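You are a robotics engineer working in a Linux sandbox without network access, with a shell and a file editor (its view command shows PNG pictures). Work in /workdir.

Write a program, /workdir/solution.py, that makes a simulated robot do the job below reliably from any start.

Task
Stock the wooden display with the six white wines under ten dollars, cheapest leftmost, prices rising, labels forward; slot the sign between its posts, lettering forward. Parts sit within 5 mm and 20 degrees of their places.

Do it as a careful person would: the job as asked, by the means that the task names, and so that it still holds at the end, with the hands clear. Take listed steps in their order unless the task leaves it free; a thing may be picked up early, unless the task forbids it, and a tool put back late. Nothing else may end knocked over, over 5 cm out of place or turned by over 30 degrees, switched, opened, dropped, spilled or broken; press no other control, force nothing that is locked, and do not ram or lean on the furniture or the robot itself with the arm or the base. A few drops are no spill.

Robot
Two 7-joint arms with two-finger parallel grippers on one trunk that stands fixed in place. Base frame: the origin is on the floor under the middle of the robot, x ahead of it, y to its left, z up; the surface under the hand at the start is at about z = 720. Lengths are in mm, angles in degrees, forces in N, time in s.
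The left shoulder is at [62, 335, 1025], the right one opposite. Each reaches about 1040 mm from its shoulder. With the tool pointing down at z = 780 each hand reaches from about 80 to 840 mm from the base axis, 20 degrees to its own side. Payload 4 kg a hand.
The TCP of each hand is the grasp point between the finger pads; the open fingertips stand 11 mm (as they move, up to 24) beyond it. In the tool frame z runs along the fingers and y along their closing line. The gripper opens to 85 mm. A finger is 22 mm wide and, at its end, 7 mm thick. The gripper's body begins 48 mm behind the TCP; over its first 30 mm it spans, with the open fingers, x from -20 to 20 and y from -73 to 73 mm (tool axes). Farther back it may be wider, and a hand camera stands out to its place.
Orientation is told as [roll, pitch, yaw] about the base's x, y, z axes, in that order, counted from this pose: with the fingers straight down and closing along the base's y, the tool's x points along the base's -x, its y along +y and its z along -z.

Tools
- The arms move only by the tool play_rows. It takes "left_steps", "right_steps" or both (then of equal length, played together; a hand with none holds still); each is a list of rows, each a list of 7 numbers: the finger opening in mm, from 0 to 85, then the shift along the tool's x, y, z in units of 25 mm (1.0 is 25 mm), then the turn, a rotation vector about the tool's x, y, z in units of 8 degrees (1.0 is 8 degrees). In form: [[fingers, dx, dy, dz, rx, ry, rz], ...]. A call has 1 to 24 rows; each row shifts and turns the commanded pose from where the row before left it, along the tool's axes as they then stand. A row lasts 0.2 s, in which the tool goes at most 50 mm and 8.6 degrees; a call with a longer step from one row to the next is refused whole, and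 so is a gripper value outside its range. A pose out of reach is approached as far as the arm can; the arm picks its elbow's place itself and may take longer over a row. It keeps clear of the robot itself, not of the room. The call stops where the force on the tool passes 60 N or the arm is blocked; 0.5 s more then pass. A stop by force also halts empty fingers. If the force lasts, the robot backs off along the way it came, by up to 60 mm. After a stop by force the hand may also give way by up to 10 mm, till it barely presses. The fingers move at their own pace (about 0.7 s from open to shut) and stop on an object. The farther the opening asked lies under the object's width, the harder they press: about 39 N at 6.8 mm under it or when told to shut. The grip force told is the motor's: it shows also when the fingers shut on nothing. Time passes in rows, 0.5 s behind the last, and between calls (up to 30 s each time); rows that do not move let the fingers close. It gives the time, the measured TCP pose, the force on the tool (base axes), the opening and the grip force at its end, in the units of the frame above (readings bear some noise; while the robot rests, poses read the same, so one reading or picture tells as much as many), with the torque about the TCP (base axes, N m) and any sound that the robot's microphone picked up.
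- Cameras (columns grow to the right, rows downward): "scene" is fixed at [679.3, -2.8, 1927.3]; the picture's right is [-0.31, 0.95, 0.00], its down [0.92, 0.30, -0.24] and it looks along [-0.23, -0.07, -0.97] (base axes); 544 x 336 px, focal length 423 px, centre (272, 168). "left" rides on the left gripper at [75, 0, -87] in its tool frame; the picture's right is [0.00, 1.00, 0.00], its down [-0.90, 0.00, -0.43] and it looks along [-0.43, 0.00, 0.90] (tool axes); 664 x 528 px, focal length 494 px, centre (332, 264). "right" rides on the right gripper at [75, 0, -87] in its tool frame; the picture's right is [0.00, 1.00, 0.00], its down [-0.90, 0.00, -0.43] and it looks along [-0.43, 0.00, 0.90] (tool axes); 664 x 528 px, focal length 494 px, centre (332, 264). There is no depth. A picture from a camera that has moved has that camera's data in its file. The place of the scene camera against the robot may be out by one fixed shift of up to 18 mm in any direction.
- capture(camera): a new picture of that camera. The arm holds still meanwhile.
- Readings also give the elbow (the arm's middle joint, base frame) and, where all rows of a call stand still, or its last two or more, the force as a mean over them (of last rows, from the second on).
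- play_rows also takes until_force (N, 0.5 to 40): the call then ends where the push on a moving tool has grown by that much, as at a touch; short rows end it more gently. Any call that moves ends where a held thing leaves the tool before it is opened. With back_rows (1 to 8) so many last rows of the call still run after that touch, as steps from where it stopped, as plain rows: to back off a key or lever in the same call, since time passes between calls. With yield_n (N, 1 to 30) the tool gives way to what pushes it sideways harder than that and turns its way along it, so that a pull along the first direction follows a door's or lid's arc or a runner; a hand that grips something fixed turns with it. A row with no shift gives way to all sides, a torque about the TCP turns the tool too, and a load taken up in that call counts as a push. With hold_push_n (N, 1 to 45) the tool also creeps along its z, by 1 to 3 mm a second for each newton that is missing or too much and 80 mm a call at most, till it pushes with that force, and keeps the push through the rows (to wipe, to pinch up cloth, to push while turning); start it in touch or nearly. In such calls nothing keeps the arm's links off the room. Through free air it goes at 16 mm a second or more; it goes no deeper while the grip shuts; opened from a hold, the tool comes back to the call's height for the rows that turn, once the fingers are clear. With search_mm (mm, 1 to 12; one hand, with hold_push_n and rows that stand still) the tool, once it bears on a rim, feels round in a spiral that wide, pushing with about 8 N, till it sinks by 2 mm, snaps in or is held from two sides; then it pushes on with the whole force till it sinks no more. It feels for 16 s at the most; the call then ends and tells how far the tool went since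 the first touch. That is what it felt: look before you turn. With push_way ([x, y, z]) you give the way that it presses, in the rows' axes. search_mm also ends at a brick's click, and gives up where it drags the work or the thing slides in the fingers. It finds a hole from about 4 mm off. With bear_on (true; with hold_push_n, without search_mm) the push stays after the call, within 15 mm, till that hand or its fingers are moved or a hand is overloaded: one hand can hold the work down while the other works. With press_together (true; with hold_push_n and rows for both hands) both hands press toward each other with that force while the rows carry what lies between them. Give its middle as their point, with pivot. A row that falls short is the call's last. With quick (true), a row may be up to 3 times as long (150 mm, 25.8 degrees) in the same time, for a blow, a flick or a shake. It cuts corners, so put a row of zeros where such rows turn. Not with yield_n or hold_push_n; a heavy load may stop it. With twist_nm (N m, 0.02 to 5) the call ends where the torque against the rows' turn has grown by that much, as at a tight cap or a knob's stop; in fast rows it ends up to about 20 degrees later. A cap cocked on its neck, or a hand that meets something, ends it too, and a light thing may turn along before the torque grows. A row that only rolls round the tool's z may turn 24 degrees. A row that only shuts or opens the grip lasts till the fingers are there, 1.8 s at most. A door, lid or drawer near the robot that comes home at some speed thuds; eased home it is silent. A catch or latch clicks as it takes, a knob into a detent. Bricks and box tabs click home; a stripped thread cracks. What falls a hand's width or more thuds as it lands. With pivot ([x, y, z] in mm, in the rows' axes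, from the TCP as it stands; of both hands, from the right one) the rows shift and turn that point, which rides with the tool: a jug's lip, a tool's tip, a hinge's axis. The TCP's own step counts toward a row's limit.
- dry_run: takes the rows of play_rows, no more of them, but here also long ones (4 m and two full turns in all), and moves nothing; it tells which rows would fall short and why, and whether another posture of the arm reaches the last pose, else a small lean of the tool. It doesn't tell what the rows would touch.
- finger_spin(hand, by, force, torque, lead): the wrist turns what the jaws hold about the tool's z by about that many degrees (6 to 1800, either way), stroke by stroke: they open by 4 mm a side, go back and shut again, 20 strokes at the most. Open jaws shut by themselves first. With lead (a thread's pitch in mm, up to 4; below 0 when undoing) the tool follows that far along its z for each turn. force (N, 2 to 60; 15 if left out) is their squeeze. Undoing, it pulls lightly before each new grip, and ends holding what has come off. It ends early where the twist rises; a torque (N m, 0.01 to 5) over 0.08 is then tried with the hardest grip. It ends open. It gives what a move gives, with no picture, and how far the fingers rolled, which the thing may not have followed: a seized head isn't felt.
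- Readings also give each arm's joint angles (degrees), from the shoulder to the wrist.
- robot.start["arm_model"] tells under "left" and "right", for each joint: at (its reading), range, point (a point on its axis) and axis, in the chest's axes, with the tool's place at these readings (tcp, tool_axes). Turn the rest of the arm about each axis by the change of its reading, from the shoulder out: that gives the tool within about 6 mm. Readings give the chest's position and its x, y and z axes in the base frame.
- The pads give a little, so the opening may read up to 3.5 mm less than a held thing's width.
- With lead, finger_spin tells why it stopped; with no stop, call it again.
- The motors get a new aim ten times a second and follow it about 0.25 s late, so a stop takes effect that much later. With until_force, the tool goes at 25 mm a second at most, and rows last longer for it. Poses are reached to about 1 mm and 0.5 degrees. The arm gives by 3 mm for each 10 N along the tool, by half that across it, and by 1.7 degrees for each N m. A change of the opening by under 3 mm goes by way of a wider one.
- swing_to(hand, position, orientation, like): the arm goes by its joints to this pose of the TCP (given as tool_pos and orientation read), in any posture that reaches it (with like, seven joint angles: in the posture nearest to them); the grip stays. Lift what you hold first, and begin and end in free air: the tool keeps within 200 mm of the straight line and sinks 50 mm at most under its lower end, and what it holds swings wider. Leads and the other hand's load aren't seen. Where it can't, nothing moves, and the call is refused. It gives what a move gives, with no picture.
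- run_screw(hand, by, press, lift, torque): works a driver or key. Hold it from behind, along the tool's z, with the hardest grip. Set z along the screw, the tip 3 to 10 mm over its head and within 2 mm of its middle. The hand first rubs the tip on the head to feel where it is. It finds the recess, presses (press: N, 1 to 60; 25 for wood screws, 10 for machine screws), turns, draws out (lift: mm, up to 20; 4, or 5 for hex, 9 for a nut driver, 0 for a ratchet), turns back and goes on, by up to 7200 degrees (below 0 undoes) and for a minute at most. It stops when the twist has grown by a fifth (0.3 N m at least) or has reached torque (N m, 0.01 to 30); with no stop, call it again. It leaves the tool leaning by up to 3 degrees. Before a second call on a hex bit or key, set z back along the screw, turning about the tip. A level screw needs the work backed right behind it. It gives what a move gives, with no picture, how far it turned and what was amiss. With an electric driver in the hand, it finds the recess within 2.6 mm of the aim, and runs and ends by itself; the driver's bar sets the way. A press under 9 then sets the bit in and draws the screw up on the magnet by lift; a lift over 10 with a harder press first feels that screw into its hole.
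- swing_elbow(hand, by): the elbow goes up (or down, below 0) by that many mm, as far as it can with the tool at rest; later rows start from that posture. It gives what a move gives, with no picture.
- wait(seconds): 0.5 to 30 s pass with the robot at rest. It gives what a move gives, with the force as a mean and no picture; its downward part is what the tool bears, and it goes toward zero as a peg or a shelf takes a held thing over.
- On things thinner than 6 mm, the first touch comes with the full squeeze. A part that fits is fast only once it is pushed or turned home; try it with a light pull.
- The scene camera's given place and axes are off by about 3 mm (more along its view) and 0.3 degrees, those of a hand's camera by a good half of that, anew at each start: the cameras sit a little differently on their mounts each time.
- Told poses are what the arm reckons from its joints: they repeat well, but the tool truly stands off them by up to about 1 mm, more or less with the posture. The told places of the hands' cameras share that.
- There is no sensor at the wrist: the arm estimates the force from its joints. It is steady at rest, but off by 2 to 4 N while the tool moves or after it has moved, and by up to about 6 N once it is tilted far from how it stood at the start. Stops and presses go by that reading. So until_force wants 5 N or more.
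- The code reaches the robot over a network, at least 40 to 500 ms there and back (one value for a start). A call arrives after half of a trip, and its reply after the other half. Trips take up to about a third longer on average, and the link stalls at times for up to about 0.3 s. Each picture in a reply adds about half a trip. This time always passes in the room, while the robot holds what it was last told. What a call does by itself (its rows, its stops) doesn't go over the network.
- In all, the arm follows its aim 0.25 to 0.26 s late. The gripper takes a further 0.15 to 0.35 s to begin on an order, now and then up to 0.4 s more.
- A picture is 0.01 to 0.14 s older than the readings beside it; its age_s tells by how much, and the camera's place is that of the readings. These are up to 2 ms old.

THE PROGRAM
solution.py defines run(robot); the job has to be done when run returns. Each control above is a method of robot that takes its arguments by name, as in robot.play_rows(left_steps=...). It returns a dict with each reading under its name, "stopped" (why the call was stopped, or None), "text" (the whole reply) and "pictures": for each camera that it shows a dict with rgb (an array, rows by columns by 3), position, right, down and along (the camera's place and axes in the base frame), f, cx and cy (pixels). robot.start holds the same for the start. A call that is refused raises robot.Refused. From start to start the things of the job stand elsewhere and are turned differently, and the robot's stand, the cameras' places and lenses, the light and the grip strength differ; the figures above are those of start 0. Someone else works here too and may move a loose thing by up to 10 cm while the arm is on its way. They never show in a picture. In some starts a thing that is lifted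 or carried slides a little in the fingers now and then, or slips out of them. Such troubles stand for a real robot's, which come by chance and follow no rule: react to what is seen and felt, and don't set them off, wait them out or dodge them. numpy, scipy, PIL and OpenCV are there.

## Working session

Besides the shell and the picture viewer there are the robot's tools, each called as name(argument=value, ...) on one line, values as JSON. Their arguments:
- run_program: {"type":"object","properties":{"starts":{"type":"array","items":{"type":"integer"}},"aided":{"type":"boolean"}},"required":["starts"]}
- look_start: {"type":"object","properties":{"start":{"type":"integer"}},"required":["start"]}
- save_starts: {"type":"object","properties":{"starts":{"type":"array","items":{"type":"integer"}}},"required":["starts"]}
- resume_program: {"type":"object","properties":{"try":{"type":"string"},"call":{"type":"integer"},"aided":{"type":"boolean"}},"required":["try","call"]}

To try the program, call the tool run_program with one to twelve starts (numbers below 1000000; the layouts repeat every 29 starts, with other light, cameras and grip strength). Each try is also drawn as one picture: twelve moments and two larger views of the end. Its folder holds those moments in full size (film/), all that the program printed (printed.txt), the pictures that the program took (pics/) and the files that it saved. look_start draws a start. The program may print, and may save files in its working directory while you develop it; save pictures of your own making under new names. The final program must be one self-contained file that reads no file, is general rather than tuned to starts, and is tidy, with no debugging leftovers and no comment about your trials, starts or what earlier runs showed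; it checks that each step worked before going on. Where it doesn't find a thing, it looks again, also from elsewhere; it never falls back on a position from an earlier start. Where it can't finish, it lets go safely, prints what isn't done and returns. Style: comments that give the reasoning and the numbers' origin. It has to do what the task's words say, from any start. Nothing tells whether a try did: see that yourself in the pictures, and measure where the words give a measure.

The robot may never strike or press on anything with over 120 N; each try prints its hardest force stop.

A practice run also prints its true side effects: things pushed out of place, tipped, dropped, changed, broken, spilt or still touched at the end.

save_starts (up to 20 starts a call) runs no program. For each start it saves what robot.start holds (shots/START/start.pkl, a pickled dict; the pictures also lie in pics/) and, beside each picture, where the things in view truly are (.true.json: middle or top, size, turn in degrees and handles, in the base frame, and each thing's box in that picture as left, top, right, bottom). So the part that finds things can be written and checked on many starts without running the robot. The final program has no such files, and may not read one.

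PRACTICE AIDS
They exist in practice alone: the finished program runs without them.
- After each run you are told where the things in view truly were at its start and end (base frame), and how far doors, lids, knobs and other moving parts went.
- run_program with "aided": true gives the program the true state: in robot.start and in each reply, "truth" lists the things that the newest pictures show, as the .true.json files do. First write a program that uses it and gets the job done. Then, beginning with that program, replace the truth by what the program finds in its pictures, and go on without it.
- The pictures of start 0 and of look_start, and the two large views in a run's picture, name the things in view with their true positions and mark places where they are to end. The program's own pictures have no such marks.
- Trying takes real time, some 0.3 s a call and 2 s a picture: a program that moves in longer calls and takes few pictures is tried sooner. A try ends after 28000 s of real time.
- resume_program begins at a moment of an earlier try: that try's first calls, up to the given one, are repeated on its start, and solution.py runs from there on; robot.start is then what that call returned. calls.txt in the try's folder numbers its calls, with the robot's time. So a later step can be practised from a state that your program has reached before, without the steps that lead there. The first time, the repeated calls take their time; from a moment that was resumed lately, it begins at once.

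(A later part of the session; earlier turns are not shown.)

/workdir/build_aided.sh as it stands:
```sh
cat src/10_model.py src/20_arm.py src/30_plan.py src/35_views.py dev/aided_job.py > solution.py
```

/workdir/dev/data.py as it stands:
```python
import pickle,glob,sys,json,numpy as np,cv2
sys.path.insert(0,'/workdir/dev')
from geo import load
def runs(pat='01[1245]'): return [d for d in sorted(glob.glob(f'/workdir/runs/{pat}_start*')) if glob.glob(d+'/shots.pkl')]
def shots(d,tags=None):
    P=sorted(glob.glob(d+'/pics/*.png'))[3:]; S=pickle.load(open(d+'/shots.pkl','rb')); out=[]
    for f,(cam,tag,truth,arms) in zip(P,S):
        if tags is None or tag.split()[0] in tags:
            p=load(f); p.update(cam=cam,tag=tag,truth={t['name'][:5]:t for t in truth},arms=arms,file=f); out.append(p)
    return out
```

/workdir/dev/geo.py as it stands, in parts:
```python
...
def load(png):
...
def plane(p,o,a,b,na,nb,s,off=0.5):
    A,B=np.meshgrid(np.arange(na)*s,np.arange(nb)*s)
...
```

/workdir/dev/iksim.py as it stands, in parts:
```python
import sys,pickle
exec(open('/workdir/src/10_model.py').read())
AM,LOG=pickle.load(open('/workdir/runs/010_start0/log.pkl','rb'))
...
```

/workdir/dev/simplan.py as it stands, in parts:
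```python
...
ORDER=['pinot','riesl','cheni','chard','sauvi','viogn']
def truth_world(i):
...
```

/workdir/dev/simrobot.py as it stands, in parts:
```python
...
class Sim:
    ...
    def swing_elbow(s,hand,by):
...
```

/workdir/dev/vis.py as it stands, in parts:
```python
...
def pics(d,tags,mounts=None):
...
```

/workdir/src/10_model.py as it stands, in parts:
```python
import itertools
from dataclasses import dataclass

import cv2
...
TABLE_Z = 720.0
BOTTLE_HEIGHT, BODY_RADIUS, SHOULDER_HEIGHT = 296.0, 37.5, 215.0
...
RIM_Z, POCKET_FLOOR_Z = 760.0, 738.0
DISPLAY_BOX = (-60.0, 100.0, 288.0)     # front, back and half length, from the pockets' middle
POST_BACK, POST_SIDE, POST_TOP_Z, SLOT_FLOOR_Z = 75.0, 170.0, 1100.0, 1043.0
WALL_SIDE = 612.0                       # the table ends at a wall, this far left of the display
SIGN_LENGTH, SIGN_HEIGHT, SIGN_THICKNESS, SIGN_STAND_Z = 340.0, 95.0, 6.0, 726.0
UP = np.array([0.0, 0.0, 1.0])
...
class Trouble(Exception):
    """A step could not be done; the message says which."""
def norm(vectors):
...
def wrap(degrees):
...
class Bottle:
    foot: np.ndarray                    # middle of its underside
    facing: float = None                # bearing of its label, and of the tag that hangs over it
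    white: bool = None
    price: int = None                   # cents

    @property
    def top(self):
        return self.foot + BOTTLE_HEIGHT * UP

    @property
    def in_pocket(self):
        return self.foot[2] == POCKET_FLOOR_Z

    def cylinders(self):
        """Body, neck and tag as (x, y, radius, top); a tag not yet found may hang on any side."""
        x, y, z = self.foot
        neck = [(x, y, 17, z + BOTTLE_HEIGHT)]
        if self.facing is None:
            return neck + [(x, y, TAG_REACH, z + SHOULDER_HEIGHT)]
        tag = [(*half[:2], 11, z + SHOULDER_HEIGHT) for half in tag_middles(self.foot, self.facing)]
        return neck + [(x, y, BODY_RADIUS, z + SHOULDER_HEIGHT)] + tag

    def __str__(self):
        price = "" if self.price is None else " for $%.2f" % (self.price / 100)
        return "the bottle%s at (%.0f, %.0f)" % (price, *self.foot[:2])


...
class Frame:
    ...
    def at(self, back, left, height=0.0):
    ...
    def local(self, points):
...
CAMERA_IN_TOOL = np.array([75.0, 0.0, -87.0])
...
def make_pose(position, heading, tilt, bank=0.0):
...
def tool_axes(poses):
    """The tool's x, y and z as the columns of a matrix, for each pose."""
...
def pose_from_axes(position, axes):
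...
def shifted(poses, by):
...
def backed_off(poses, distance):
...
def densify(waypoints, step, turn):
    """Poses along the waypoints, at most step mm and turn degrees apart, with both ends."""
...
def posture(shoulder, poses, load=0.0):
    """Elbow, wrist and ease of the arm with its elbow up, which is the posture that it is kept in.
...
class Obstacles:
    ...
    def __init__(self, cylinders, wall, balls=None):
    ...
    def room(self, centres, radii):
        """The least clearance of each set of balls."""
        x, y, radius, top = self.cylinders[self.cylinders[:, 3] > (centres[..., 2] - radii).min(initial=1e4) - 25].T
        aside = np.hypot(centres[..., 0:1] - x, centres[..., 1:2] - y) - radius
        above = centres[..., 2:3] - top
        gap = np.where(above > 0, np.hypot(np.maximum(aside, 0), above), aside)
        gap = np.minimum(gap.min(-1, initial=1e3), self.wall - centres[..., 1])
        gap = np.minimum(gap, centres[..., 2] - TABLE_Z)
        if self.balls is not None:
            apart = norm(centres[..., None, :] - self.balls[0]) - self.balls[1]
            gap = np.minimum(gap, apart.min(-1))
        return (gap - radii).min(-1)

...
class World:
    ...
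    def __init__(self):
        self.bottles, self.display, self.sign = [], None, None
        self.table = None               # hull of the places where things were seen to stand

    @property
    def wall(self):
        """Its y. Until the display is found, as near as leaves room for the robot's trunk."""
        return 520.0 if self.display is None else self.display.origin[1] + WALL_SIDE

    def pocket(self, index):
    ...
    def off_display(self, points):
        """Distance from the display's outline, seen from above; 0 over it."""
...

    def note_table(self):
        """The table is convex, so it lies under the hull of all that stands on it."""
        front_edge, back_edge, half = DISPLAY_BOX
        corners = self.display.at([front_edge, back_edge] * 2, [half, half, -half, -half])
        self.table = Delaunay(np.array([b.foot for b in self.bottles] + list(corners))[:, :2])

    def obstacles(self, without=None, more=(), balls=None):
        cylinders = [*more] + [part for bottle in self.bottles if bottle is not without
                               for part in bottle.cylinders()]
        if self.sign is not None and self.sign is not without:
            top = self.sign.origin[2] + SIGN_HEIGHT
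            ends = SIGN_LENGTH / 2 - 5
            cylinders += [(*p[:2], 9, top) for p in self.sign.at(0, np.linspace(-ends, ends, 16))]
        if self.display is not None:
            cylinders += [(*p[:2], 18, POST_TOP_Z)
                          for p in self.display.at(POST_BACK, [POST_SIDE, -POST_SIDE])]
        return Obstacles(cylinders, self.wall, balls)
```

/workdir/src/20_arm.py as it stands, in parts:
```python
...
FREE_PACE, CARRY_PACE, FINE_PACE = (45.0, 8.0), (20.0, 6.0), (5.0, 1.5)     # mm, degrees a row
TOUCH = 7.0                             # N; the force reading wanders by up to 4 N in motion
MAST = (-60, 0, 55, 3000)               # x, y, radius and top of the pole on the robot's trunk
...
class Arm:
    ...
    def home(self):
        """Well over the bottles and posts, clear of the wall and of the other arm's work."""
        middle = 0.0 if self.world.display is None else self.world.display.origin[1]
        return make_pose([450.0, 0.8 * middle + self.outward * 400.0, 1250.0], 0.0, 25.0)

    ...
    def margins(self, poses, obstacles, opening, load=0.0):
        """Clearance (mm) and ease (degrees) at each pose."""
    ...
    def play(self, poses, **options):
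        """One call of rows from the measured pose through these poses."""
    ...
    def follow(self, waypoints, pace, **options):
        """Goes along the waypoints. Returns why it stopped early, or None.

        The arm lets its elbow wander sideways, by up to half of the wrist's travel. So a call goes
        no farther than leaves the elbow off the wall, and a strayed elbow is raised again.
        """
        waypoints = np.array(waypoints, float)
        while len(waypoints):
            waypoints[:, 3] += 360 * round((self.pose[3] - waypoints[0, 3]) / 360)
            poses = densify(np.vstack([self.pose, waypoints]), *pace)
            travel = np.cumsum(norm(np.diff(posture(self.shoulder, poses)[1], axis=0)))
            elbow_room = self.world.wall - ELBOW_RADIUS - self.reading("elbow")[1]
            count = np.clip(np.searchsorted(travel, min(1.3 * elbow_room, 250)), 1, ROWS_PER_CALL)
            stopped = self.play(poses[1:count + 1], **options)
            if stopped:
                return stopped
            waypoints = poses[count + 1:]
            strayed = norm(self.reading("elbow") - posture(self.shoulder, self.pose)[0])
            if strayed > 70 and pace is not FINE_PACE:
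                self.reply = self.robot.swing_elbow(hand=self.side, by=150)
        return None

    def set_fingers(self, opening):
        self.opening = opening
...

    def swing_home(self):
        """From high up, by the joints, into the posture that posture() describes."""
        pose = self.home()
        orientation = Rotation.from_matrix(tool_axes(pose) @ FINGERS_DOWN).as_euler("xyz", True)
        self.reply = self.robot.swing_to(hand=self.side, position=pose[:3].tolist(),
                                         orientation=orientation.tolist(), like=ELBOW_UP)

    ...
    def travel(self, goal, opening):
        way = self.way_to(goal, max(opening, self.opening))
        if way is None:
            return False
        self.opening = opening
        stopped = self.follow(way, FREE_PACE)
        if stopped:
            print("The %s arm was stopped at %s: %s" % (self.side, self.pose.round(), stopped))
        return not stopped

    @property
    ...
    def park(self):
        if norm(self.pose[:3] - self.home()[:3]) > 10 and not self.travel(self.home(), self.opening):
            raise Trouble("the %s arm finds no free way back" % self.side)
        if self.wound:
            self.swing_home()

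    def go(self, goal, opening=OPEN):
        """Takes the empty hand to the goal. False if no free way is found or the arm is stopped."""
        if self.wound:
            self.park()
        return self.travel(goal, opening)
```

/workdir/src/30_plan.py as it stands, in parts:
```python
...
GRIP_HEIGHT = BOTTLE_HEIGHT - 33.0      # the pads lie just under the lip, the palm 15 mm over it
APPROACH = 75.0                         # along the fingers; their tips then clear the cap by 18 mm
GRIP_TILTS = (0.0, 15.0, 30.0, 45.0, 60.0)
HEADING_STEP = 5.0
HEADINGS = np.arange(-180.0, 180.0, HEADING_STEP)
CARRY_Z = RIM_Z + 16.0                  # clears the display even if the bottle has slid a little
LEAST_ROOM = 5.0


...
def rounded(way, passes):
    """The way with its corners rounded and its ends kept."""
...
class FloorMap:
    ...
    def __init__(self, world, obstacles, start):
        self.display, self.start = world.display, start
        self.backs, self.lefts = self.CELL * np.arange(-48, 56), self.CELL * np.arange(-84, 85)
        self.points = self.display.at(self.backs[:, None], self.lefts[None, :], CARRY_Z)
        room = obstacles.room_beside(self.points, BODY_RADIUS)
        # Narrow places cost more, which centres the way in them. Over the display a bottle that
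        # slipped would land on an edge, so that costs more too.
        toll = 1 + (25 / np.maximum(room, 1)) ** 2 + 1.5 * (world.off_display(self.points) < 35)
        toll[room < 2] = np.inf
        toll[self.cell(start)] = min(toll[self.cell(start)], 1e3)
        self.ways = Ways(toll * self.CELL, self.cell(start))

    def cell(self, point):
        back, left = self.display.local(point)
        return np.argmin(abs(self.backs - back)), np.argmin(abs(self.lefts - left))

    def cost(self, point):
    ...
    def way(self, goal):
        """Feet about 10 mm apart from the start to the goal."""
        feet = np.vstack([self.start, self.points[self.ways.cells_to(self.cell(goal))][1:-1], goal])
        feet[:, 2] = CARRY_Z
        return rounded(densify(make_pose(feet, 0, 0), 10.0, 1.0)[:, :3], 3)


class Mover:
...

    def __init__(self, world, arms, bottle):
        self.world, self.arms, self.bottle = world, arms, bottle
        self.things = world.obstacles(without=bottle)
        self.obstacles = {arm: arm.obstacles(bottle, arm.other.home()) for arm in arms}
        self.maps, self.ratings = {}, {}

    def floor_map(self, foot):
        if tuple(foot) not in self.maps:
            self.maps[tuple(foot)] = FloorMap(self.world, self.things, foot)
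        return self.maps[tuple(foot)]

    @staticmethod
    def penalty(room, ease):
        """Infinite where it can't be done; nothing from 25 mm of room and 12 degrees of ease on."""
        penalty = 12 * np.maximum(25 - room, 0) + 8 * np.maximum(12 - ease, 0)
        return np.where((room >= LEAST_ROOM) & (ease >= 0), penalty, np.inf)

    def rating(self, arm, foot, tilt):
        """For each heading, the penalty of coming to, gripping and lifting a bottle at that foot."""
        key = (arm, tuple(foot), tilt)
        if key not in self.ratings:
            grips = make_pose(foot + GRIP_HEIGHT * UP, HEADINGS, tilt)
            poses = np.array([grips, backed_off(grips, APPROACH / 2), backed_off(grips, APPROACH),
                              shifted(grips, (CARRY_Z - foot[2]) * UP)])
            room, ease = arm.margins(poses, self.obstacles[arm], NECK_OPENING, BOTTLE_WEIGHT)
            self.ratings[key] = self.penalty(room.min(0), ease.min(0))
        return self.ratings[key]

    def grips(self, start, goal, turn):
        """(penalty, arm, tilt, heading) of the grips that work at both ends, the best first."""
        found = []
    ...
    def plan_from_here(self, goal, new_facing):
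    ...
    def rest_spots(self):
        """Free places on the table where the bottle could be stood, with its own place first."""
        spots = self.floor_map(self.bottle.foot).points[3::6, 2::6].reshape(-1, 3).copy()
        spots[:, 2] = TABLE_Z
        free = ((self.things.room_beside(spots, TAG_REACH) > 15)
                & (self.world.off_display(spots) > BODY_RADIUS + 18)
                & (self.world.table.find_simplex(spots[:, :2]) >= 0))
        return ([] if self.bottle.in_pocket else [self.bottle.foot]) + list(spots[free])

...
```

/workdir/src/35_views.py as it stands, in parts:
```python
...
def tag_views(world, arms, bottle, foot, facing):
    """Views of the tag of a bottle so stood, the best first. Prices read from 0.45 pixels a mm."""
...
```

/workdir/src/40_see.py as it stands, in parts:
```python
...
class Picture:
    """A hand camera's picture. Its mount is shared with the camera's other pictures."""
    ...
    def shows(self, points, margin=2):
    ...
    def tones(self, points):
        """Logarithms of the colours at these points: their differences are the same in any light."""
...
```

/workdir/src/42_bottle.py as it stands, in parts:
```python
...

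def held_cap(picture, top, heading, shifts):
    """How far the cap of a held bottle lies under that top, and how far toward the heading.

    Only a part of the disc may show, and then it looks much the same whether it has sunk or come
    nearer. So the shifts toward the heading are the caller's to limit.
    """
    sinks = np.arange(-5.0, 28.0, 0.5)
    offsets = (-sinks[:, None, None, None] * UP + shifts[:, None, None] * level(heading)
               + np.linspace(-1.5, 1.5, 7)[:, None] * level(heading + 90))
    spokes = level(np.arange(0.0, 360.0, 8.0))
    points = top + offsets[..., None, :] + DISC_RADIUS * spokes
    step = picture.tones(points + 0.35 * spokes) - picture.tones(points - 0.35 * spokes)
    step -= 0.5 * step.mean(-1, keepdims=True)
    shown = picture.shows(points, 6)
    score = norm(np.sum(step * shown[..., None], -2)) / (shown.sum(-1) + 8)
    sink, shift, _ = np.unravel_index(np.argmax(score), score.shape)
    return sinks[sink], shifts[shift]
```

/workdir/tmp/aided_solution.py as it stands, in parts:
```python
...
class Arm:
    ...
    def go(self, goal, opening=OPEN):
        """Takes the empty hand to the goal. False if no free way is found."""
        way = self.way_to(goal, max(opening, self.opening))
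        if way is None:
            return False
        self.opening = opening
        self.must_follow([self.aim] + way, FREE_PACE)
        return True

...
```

View /workdir/tmp/a.png

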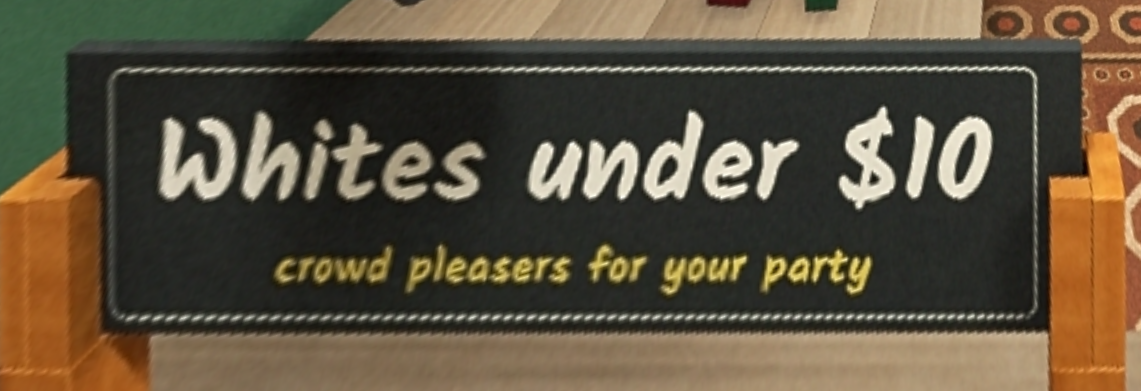

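```bash
cd /workdir && cat > tmp/s3.py <<'EOF'
import sys; sys.argv=['x']
exec(open('/workdir/dev/simplan.py').read().split("if __name__")[0])
np.set_printoptions(suppress=True,linewidth=170,precision=0)
SH=np.array([[62,335],[62,-335.]]); R=[]
for i in range(20):
    w=truth_world(i)
    for n in ORDER:
        f=w.names[n].foot; R.append((norm(SH-f[:2]).min(),i,*f[:2],*(f-w.display.origin)[:2],norm(f[:2])))
R=np.array(sorted(R)); print(R[-10:]); print(R[:3]); print(np.sort(R[:,6])[-8:],np.sort(R[:,2])[-8:],np.sort(R[:,4])[-8:])
for t in (45,60,75,85):
    d=np.arange(700,950,5.); e=posture(np.array([62,335,1025.]),make_pose(np.c_[62+d,335+0*d,1010+0*d],0,t),12.7)[2]; print(t,d[e>=0].max())
EOF
python tmp/s3.py
```

```text
[[ 687.    0.  705.  -93.  130. -108.  711.]
 [ 688.    7.  749.  288.  224.  323.  802.]
 [ 696.   19.  755. -397.  180. -462.  853.]
 [ 699.   10.  760.  370.  185.  305.  846.]
 [ 715.    3.  776.  289.  251.  274.  828.]
 [ 727.   17.  784.  423.  209.  458.  891.]
 [ 735.    4.  793. -405.  218. -370.  891.]
 [ 737.   11.  799. -336.  224. -401.  867.]
 [ 748.    5.  789. -508.  164. -423.  939.]
 [ 779.   16.  836.  244.  261.  279.  871.]]
[[ 234.   18.  295. -315. -230. -380.  432.]
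 [ 256.    0.  311.  276. -264.  261.  416.]
 [ 267.    8.  329. -326. -196. -391.  463.]]
[828. 846. 853. 867. 871. 891. 891. 939.] [755. 760. 776. 784. 789. 793. 799. 836.] [185. 203. 209. 218. 224. 224. 251. 261.]
45 795.0Traceback (most recent call last):
  File "/workdir/tmp/s3.py", line 11, in <module>
    d=np.arange(700,950,5.); e=posture(np.array([62,335,1025.]),make_pose(np.c_[62+d,335+0*d,1010+0*d],0,t),12.7)[2]; print(t,d[e>=0].max())
                                                                                                                              ~~~~~~~~~~~^^
    return umr_maximum(a, axis, None, out, keepdims, initial, where)
ValueError: zero-size array to reduction operation maximum which has no identity
```

```bash
cd /workdir && cat > tmp/s3.py <<'EOF'
import sys; sys.argv=['x']
exec(open('/workdir/dev/simplan.py').read().split("if __name__")[0])
d=np.arange(700,950,2.)
for t in (30,45,52,60,68,75,85):
    e=posture(np.array([62,335,1025.]),make_pose(np.c_[62+d,335+0*d,1010+0*d][:,None],HEADINGS,t),12.7)[2]
    print(t,[(m,d[(e>=m).any(1)].max(),HEADINGS[e[(e>=m).any(1)][-1]>=m][-1]) for m in (0,-2,-6) if (e>=m).any()])
EOF
python tmp/s3.py; cat tmp/torq.py | head -30
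```

```text
30 [(0, np.float64(762.0), np.float64(5.0)), (-2, np.float64(770.0), np.float64(5.0)), (-6, np.float64(786.0), np.float64(10.0))]
45 [(0, np.float64(798.0), np.float64(5.0)), (-2, np.float64(806.0), np.float64(5.0)), (-6, np.float64(824.0), np.float64(5.0))]
52 [(0, np.float64(810.0), np.float64(5.0)), (-2, np.float64(818.0), np.float64(5.0)), (-6, np.float64(836.0), np.float64(5.0))]
60 [(0, np.float64(816.0), np.float64(10.0)), (-2, np.float64(826.0), np.float64(10.0)), (-6, np.float64(846.0), np.float64(5.0))]
68 [(0, np.float64(818.0), np.float64(15.0)), (-2, np.float64(828.0), np.float64(15.0)), (-6, np.float64(848.0), np.float64(15.0))]
75 [(0, np.float64(810.0), np.float64(25.0)), (-2, np.float64(826.0), np.float64(20.0)), (-6, np.float64(844.0), np.float64(20.0))]
85 [(0, np.float64(800.0), np.float64(30.0)), (-2, np.float64(810.0), np.float64(30.0)), (-6, np.float64(836.0), np.float64(25.0))]
import sys,re,glob
sys.argv=['x']
exec(open('dev/simplan.py').read().split("if __name__")[0])
def torque(sh,poses,load=12.7):
    el,wr,_=posture(sh,poses); b=level(bearing(wr-sh))
    e,w,t=[np.sum((p-sh)*b,-1)/1000 for p in (el,wr,poses[...,:3])]
    m=1.1636*(0.238+0.777)*e+0.93*(e+(w-e)*0.24)+0.678*(e+(w-e)*0.866)+0.678*(w+(t-w)*0.145)+0.5*(w+(t-w)*0.435)+1.0*(w+(t-w)*0.71)
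    return 9.81*m+load*t
SH={'left':np.array([62,335,1025.]),'right':np.array([62,-335,1025.])}
for f in sorted(glob.glob('runs/008_*/printed.txt')):
    seen=set()
    for l in open(f):
        m=re.match(r'(\w+) (left|right) \[(.*?)\] -> \[(.*?)\]',l)
        if m and l not in seen:
            seen.add(l); a=np.array(m[3].split(),float); b=np.array(m[4].split(),float)
            ta,tb=torque(SH[m[2]],a),torque(SH[m[2]],b)
            if max(ta,tb)>31: print(f[5:15],l.strip(),round(ta,1),round(tb,1))
for i in range(20):
    w=truth_world(i); out=[]
    for n in ORDER:
        b=w.names[n]; best=[]
        for s in SH:
            P=make_pose(b.foot+263*UP,HEADINGS,42.); ok=posture(SH[s],P)[2]>0
            best.append((norm((b.foot-SH[s])[:2]),torque(SH[s],P)[ok].min() if ok.any() else 99))
        r,t=min(best)
        if r>680: out.append(f"{n} {b.foot[:2].round()} R{r:.0f} T{t:.1f}")
    print(i,w.display.origin[:2],out)
```

```bash
cd /workdir && python - <<'EOF'
def edit(path, *pairs):
    s=open(path).read()
    for a,b in pairs:
        assert s.count(a)==1,(path,a,s.count(a))
        s=s.replace(a,b)
    open(path,'w').write(s)

edit('src/10_model.py',
("import itertools\nfrom dataclasses import dataclass\n","import itertools\nfrom dataclasses import dataclass, field\n"),
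("75.0, 170.0, 1100.0, 1043.0","75.0, 170.0, 1100.0, 1045.0"),
("""    price: int = None                   # cents
""","""    price: int = None                   # cents
    tag_tried: bool = False             # since it last moved
    found_at: tuple = None              # foot and facing, if it was moved only to read its tag
    failed_grips: list = field(default_factory=list)    # (arm, pose) that could not be reached
"""),
("return self.foot[2] == POCKET_FLOOR_Z","return self.foot[2] > (TABLE_Z + POCKET_FLOOR_Z) / 2"),
("""        self.table = None               # hull of the places where things were seen to stand
""","""        self.table = None               # hull of the places where things were seen to stand
        self.in_doubt = True            # then anything may stand anywhere, up to the posts' tops

    @property
    def middle(self):
        return 0.0 if self.display is None else self.display.origin[1]
"""),
("return 520.0 if self.display is None else self.display.origin[1] + WALL_SIDE","return 520.0 if self.display is None else self.middle + WALL_SIDE"),
("""    def note_table(self):""","""    def off_sign(self, points):
        back, left = self.sign.local(points)
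        return np.hypot(back, np.maximum(abs(left) - SIGN_LENGTH / 2, 0))

    def over_table(self, points):
        return self.table.find_simplex(points[..., :2]) >= 0

    def note_table(self):"""),
("""        if self.sign is not None and self.sign is not without:""","""        if self.in_doubt:
            cylinders.append((0, 0, 5000, POST_TOP_Z))
        if self.sign is not None and self.sign is not without:"""),
("""        x, y, radius, top = self.cylinders[self.cylinders[:, 3] > (centres[..., 2] - radii).min(initial=1e4) - 25].T
""","""        lowest = (centres[..., 2] - radii).min(initial=1e4)
        x, y, radius, top = self.cylinders[self.cylinders[:, 3] > lowest - 60].T
"""),
)

edit('src/20_arm.py',
("""        middle = 0.0 if self.world.display is None else self.world.display.origin[1]
        return make_pose([450.0, 0.8 * middle + self.outward * 400.0, 1250.0], 0.0, 25.0)""",
"""        return make_pose([450.0, 0.8 * self.world.middle + self.outward * 400.0, 1250.0], 0.0, 25.0)"""),
("""                self.reply = self.robot.swing_elbow(hand=self.side, by=150)
""","""                self.reply = self.robot.swing_elbow(hand=self.side, by=150)
                if not len(waypoints):          # the swing leaves the tool a little off
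                    return self.play(poses[-1:])
"""),
("""    def swing_home(self):
        \"\"\"From high up, by the joints, into the posture that posture() describes.\"\"\"
        pose = self.home()
""","""    def let_go(self, opening):
        self.set_fingers(opening)
        self.follow([backed_off(self.pose, APPROACH)], CARRY_PACE)

    def rise(self):
        \"\"\"Straight up to where a swing, which may sink by 50 mm, passes over everything.\"\"\"
        self.follow([shifted(self.pose, max(1230 - self.pose[2], 0) * UP)], FREE_PACE)

    def swing_home(self):
        \"\"\"From high up, by the joints, into the posture that posture() describes.\"\"\"
        pose = self.home()
"""),
("""        stopped = self.follow(way, FREE_PACE)
        if stopped:
            print("The %s arm was stopped at %s: %s" % (self.side, self.pose.round(), stopped))
        return not stopped
""","""        stopped = self.follow(way, FREE_PACE)
        if stopped:
            raise Trouble("the %s arm didn't get through: %s" % (self.side, stopped))
        return True
"""),
("""        if norm(self.pose[:3] - self.home()[:3]) > 10 and not self.travel(self.home(), self.opening):
            raise Trouble("the %s arm finds no free way back" % self.side)
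        if self.wound:
            self.swing_home()
""","""        there = norm(self.pose[:3] - self.home()[:3]) < 10 or self.travel(self.home(), self.opening)
        if not there:
            self.rise()
        if self.wound or not there:
            self.swing_home()
"""),
("False if no free way is found or the arm is stopped.","False if no free way is found."),
("""TOUCH = 7.0 ""","""APPROACH = 75.0                         # along the fingers; their tips then clear a cap by 18 mm
TOUCH = 7.0 """),
)

edit('src/30_plan.py',
("APPROACH = 75.0                         # along the fingers; their tips then clear the cap by 18 mm\n",""),
("""CARRY_Z = RIM_Z + 16.0                  # clears the display even if the bottle has slid a little
LEAST_ROOM = 5.0
""","""
# A bottle is carried just over whatever lies below it. It still clears that after sliding a
# little, and if it slips further it lands softly, with its lip still between the fingers.
CARRY_LOW, CARRY_HIGH = TABLE_Z + 25.0, RIM_Z + 18.0


def carry_height(world, feet):
    \"\"\"High from 85 mm off the display or the sign's stand: a radius, and as much again to climb.\"\"\"
    near = np.minimum(world.off_display(feet), world.off_sign(feet)) < 85
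    return np.where(near, CARRY_HIGH, CARRY_LOW)
"""),
("""        self.display, self.start = world.display, start
""","""        self.world, self.start = world, start
"""),
("self.points = self.display.at(self.backs[:, None], self.lefts[None, :], CARRY_Z)","self.points = world.display.at(self.backs[:, None], self.lefts[None, :], TABLE_Z)"),
("""        # Narrow places cost more, which centres the way in them. Over the display a bottle that
        # slipped would land on an edge, so that costs more too.
        toll = 1 + (25 / np.maximum(room, 1)) ** 2 + 1.5 * (world.off_display(self.points) < 35)
""","""        # Narrow places cost more, which centres the way in them. So do the display and the table's
        # surroundings, where a bottle that slipped might land on an edge.
        unsafe = (world.off_display(self.points) < 40) | ~world.over_table(self.points)
        toll = 1 + (25 / np.maximum(room, 1)) ** 2 + 2.0 * unsafe
"""),
("back, left = self.display.local(point)","back, left = self.world.display.local(point)"),
("""        feet[:, 2] = CARRY_Z
        return rounded(densify(make_pose(feet, 0, 0), 10.0, 1.0)[:, :3], 3)
""","""        feet = densify(make_pose(feet * [1, 1, 0], 0, 0), 10.0, 1.0)[:, :3]
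        feet[:, 2] = carry_height(self.world, feet)
        return rounded(feet, 3)
"""),
("""    def __init__(self, world, arms, bottle):
        self.world, self.arms, self.bottle = world, arms, bottle
""","""    def __init__(self, world, arms, bottle, least_room=5.0, least_ease=0.0):
        self.world, self.arms, self.bottle = world, arms, bottle
        self.least_room, self.least_ease = least_room, least_ease
"""),
("""    @staticmethod
    def penalty(room, ease):""","""    def penalty(self, room, ease):"""),
("(room >= LEAST_ROOM) & (ease >= 0)","(room >= self.least_room) & (ease >= self.least_ease)"),
("shifted(grips, (CARRY_Z - foot[2]) * UP)])","shifted(grips, (carry_height(self.world, foot) - foot[2]) * UP)])"),
("""            self.ratings[key] = self.penalty(room.min(0), ease.min(0))
""","""            self.ratings[key] = self.penalty(room.min(0), ease.min(0))
            for failed_arm, failed in self.bottle.failed_grips:
                alike = norm((grips - failed)[:, [0, 1, 4]]) + abs(wrap(HEADINGS - failed[3])) < 25
                self.ratings[key] += 500 * alike * (failed_arm is arm)
"""),
("""points[3::6, 2::6].reshape(-1, 3).copy()
        spots[:, 2] = TABLE_Z
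""","""points[3::6, 2::6].reshape(-1, 3)
"""),
("""                & (self.world.table.find_simplex(spots[:, :2]) >= 0))""","""                & (self.world.off_sign(spots) > BODY_RADIUS + 45) & self.world.over_table(spots))"""),
)
s=open('src/30_plan.py').read()
s+='''
    def plan_to_show_tag(self):
        """A turn, on the spot or elsewhere, after which a camera can see the tag well."""
        here, options = self.floor_map(self.bottle.foot), []
        for spot, turn in itertools.product(self.rest_spots(), np.arange(-180, 180, 30)):
            grips = self.grips(self.bottle.foot, spot, turn)
            if grips and (turn or here.cost(spot)):
                options.append((grips[0][0] + here.cost(spot), spot, self.bottle.facing + turn))
        for _, spot, facing in sorted(options, key=lambda option: option[0])[:60]:
            views = tag_views(self.world, self.arms, self.bottle, spot, facing)
            move = self.plan_from_here(spot, facing) if views and views[0][0] > 1 else None
            if move is not None:
                return move
        return None
'''
open('src/30_plan.py','w').write(s)

edit('src/42_bottle.py',
('''def held_cap(picture, top, heading, shifts):
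    """How far the cap of a held bottle lies under that top, and how far toward the heading.

    Only a part of the disc may show, and then it looks much the same whether it has sunk or come
    nearer. So the shifts toward the heading are the caller's to limit.
    """
    sinks = np.arange(-5.0, 28.0, 0.5)
''','''def find_sink(picture, top, heading):
    """How far the cap of a held bottle lies under that top; good to 3 mm.

    Only a part of the disc may show, and then it looks much the same whether it has sunk or come
    nearer. But the neck stays near the pads' middle, so only small shifts are tried.
    """
    sinks, shifts = np.arange(-5.0, 40.0, 0.5), np.linspace(-2.5, 2.5, 11)
'''),
('''    sink, shift, _ = np.unravel_index(np.argmax(score), score.shape)
    return sinks[sink], shifts[shift]''','''    return sinks[np.argmax(score.max((1, 2)))]'''))
EOF
cat tmp/t19.py tmp/t14.py | head -50
```

```text
import sys; sys.path.insert(0,'dev')
from vis import *
from mont import mont
from geo import grid
M=pickle.load(open('tmp/mounts.pkl','rb')); D=pickle.load(open('tmp/disp.pkl','rb')); L=[]
for z in (1097,1100,1103):
  for sg in (1,-1):
    ims=[]
    for d in D:
        F=Frame(*D[d]); B,Lf=np.meshgrid(np.arange(100,55,-.1),sg*171+np.arange(25,-25,-.1),indexing='ij'); pts=F.at(B,Lf,z+0*B)
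        for p in pics(d,['survey','home','end','tag'],M[d]):
            c=F.at(78,sg*171,z)
            if p.shows(c,30) and unit(p.eye-c)[2]>.6: ims.append(p.colours(pts)/p.brightness*90)
    im=np.uint8(np.clip(np.mean(ims,0),0,255))[...,::-1]; print(len(ims))
    L.append(grid(im,sg*171+25,100,-1,-1,.1,5))
mont(L[0::2]+L[1::2],'tmp/a.png',3,rot=False)
import sys; sys.path.insert(0,'dev')
from vis import *
M=pickle.load(open('tmp/mounts.pkl','rb')); R=[];t0=time.time()
for d in M:
    for p in pics(d,['grip','carried'],M[d]):
        n=p.s['tag'].split()[1]; t=p.s['truth'].get(n); pose=p.s['arms'][p.s['cam']][0]; p.opening=40
        if t is None or t['tilt']>5: continue
        true=pose[2]+33-t['foot_top_z'][1]
        if abs(true)>30: continue
        if p.s['tag'][0]=='g':
            g=held_cap(p,pose[:3]+33*UP,pose[3],np.arange(-2,2.1,.25)); gt=true; gi=held_cap.info; ga=(axis(t)-pose[:3])@level(pose[3]); continue
        b=held_cap(p,pose[:3]+33*UP,pose[3],g[1]+np.arange(-2,2.1,.25)); e=b[0]-g[0]-(true-gt)
        R.append((round(pose[4]/15)*15,e,g[0]-gt,g[1]-ga,*held_cap.info))
        if abs(e)>2 or true>4: print(d[-11:],n,'tilt %.0f true %.1f'%(pose[4],true-gt),'mid ahead %.1f'%((axis(t)-pose[:3])@level(pose[3])-ga),np.subtract(b,g),np.array(g),np.array([*gi,*held_cap.info]))
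R=np.array(R); print((time.time()-t0)/len(R)/2)
for t in np.unique(R[:,0]): X=R[R[:,0]==t]; print(t,len(X)); print(np.percentile(X[:,1:],[0,10,50,90,100],axis=0).T)
```

```bash
cd /workdir && cat > src/50_sign.py <<'EOF'


# ---------------------------------------------------------------------------------------------
# Planning the sign's move
# ---------------------------------------------------------------------------------------------

SIGN_GRIP = SIGN_HEIGHT - 12.0          # the pads lie on the board, the tilted palm just over it
SIGN_OPENING = 40.0
SLOT_END = 171.0                        # from the display's middle: 1 mm of play at each end
ENTRY_PITCH, ENTRY_DEPTH = 4.0, 12.0    # one corner is that deep while the other is as far above
ENTRY_OUT = SLOT_END - 6.0              # the middle of the slot's opening, which is 13 mm long
HOVER_Z = POST_TOP_Z + ENTRY_DEPTH


@dataclass
class SignGrip:
    """How the sign sits in a hand: the middle of its lower edge and its axes, in tool axes."""
    arm: Arm
    pose: np.ndarray                    # of the tool, at the sign's stand
    middle: np.ndarray
    axes: np.ndarray
    lean: float                         # toward the robot over the slot, where the reach needs it

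    def sign_at(self, pose):
        return pose[:3] + tool_axes(pose) @ self.middle, tool_axes(pose) @ self.axes

    def seen(self, pose, middle, axes):
        self.middle, self.axes = (middle - pose[:3]) @ tool_axes(pose), tool_axes(pose).T @ axes

    def pose_with(self, middle, axes):
        tool = axes @ self.axes.T
        return pose_from_axes(middle - tool @ self.middle, tool)

    def pose_for(self, back, out, height, pitch):
        """Tool pose that has the sign's lower corner on the arm's own side at that place of the
        display's frame, and the other end raised by the pitch. The deeper, the less it may lean."""
        display, end = self.arm.world.display, self.arm.outward
        lean = self.lean * np.interp(POST_TOP_Z - height, [ENTRY_DEPTH, 45], [1, 0.25])
        turn = Rotation.from_euler("xy", [-end * pitch, -lean], degrees=True).as_matrix()
        axes = display.axes @ turn
        corner = display.at(back, end * out, height)
        return self.pose_with(corner - end * SIGN_LENGTH / 2 * axes[:, 1], axes)

    def way_up(self):
        """Out of the stand, up in front of the bottles, over them and to well before the posts."""
        over_caps = POCKET_FLOOR_Z + BOTTLE_HEIGHT + 45
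        return [shifted(self.pose, 130 * UP), self.pose_for(-90, SIGN_LENGTH / 2, over_caps, 0),
                self.pose_for(POST_BACK - 45, ENTRY_OUT, HOVER_Z, ENTRY_PITCH)]

    def way_in(self):
        return [self.pose_for(POST_BACK, ENTRY_OUT, HOVER_Z, ENTRY_PITCH),
                self.pose_for(POST_BACK, SLOT_END, POST_TOP_Z - ENTRY_DEPTH, 0),
                self.pose_for(POST_BACK, SIGN_LENGTH / 2, SLOT_FLOOR_Z, 0)]


def sign_grips(world, arms):
    """Grips of the top edge, over the sign's weight, the best first.

    The fingers must lie in the sign's plane. They are tilted along it, away from the arm's side:
    the more so, the lower the wrist stays at the posts, and the more it is twisted at the stand.
    """
    found = []
    for arm, tilt, lean in itertools.product(arms, np.arange(0.0, 52.0, 3.0), (0.0, 4.0, 8.0, 12.0)):
        pose = make_pose(world.sign.at(0, 0, SIGN_GRIP), world.sign.yaw - 90 * arm.outward, tilt)
        to_tool = tool_axes(pose).T
        grip = SignGrip(arm, pose, to_tool @ (-SIGN_GRIP * UP), to_tool @ world.sign.axes, lean)
        poses = densify([backed_off(pose, APPROACH), pose] + grip.way_up() + grip.way_in(), 20, 5)
        room, ease = arm.margins(poses, arm.obstacles(world.sign, arm.other.home()), SIGN_OPENING)
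        if room.min() > 8:
            found.append((min(ease.min(), 8) + min(room.min(), 30) / 4 - lean / 3 - tilt / 50, grip))
    return [grip for _, grip in sorted(found, key=lambda option: -option[0])]
EOF
cat >> src/44_survey.py <<'EOF'


def find_lettering(picture, middle, axes):
    """The sign's middle and axes, slid and turned in its own plane to where the picture shows the
    thin white frame round its lettering (308.4 x 82.7 mm); or None if it shows no such frame."""
    cell, centre = 0.5, middle + axes @ [-SIGN_THICKNESS / 2, 0, SIGN_HEIGHT / 2]
    lefts, ups = np.arange(-200, 200, cell), np.arange(-120, 120, cell)
    points = centre + lefts[:, None] * axes[:, 1] + ups[:, None, None] * axes[:, 2]
    lines = cv2.morphologyEx(picture.tones(points).mean(-1), cv2.MORPH_TOPHAT, np.ones((11, 11)))
    lines = np.float32(np.tanh(lines) * picture.shows(points))
    frame = np.array([(-1, -1), (1, -1), (1, 1), (-1, 1)]) * [154.2, 41.35] / cell
    matches = []
    for pitch in np.arange(-15, 15.1, 0.25):
        turn = Rotation.from_euler("x", pitch, degrees=True).as_matrix()
        pattern = np.zeros((341, 661), np.uint8)
        corners = np.int32(16 * (frame @ turn[1:, 1:].T + [330, 170]))      # in 1/16 of a cell
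        cv2.polylines(pattern, [corners], True, 255, 2, cv2.LINE_AA, 4)
        match = cv2.matchTemplate(lines, np.float32(pattern / pattern.sum()), cv2.TM_CCORR)
        _, score, _, (column, row) = cv2.minMaxLoc(match)
        matches.append((score, points[row + 170, column + 330], axes @ turn))
    score, centre, axes = max(matches, key=lambda found: found[0])
    find_lettering.info = score, sorted(m[0] for m in matches)[-20]
    if score < 0.3:
        return None
    return centre - axes @ [-SIGN_THICKNESS / 2, 0, SIGN_HEIGHT / 2], axes
EOF
cat > tmp/t22.py <<'EOF'
import sys; sys.path.insert(0,'dev')
from vis import *
from geo import load
M=pickle.load(open('/workdir/tmp/mounts.pkl','rb')); m=[m for d,m in M.items() if d.endswith('015_start11')][0]
D=np.array([575,65,0.])
for f,c,lean in zip(sorted(glob.glob('runs/021_start11/pics/*right.png')),[(27,-2,1170),(71,-1,1170),(71,-1,1146),(71,4,1147),(72,1,1134),(74,1,1107),(74,1,1097),(75,1,1092)],(4,4,4,4,4,2,1,0)):
    p=Picture(load(f),m['right'],85.); ax=Rotation.from_euler('y',-lean,degrees=True).as_matrix(); t0=time.time()
    r=find_lettering(p,D+c+[0,7,9]-47.5*ax[:,2],ax); i=find_lettering.info
    find_lettering(p,D+c+[0,0,-170],ax)
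    print(r[0]+47.5*r[1][:,2]-D-c,'%.2f'%np.degrees(np.arcsin(r[1][2,1])),np.array(i),np.array(find_lettering.info),'%.1f'%(time.time()-t0))
R=[]
for d in M:
    for p in pics(d,['grip','carried'],M[d]):
        n=p.s['tag'].split()[1]; t=p.s['truth'].get(n); pose=p.s['arms'][p.s['cam']][0]; p.opening=40
        if t is None or t['tilt']>5: continue
        true=pose[2]+33-t['foot_top_z'][1]
        if abs(true)>30: continue
        R.append((round(pose[4]/15)*15,find_sink(p,pose[:3]+33*UP,pose[3])-true))
R=np.array(R)
for t in np.unique(R[:,0]): X=R[R[:,0]==t]; print(t,len(X),np.percentile(X[:,1],[0,10,50,90,100]))
for f in ['runs/020_start14/pics/'+x for x in sorted(__import__('os').listdir('runs/020_start14/pics')) if x.endswith('png')]:
    p=Picture(load(f),np.zeros(6),40); import json; A=np.array([[0,1,0],[-.9018,0,-.4321],[-.4321,0,.9018]]).T; Rt=p.axes@np.linalg.inv(A); tcp=p.eye-Rt@CAMERA_IN_TOOL
    print(tcp,find_sink(p,tcp+33*UP,pose_from_axes(tcp,Rt)[3]))
EOF
python tmp/t22.py
```

```text
[0.63 0.   0.02] -3.99 [0.58 0.26] [0.08 0.08] 2.3
[ 0.63 -0.5   0.02] -4.24 [0.59 0.25] [0.08 0.08] 2.3
[ 0.63 -0.5   0.02] -4.49 [0.59 0.25] [0.09 0.08] 2.2
[ 0.66  0.   -0.48] -4.49 [0.6  0.25] [0.09 0.08] 2.4
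[ 0.59 -0.5   0.52] -0.50 [0.59 0.24] [0.07 0.07] 2.3
[ 0.31 -0.5   0.01] 0.00 [0.59 0.24] [0.08 0.07] 2.3
[ 0.14 -1.    1.  ] 0.25 [0.59 0.23] [0.07 0.07] 2.2
[ 0. -1.  1.] 0.00 [0.66 0.23] [0.08 0.07] 2.3
0.0 62 [-3.7  -2.58 -0.75  1.39  2.9 ]
15.0 26 [-2.7  -2.1  -1.35 -0.75 -0.4 ]
30.0 16 [-2.3  -1.95 -1.4  -0.6   0.6 ]
45.0 18 [-2.4  -1.13 -0.65  0.49  1.3 ]
[ 679.51 -312.4   984.83] 1.5
[ 678.6  -310.79 1007.58] 1.5
[ 680.88 -298.78 1011.12] 27.0
[ 680.54 -298.54 1010.54] 25.5
[ 680.46 -299.3  1029.98] 27.0
[ 688.45 -299.67 1031.46] 26.0
```

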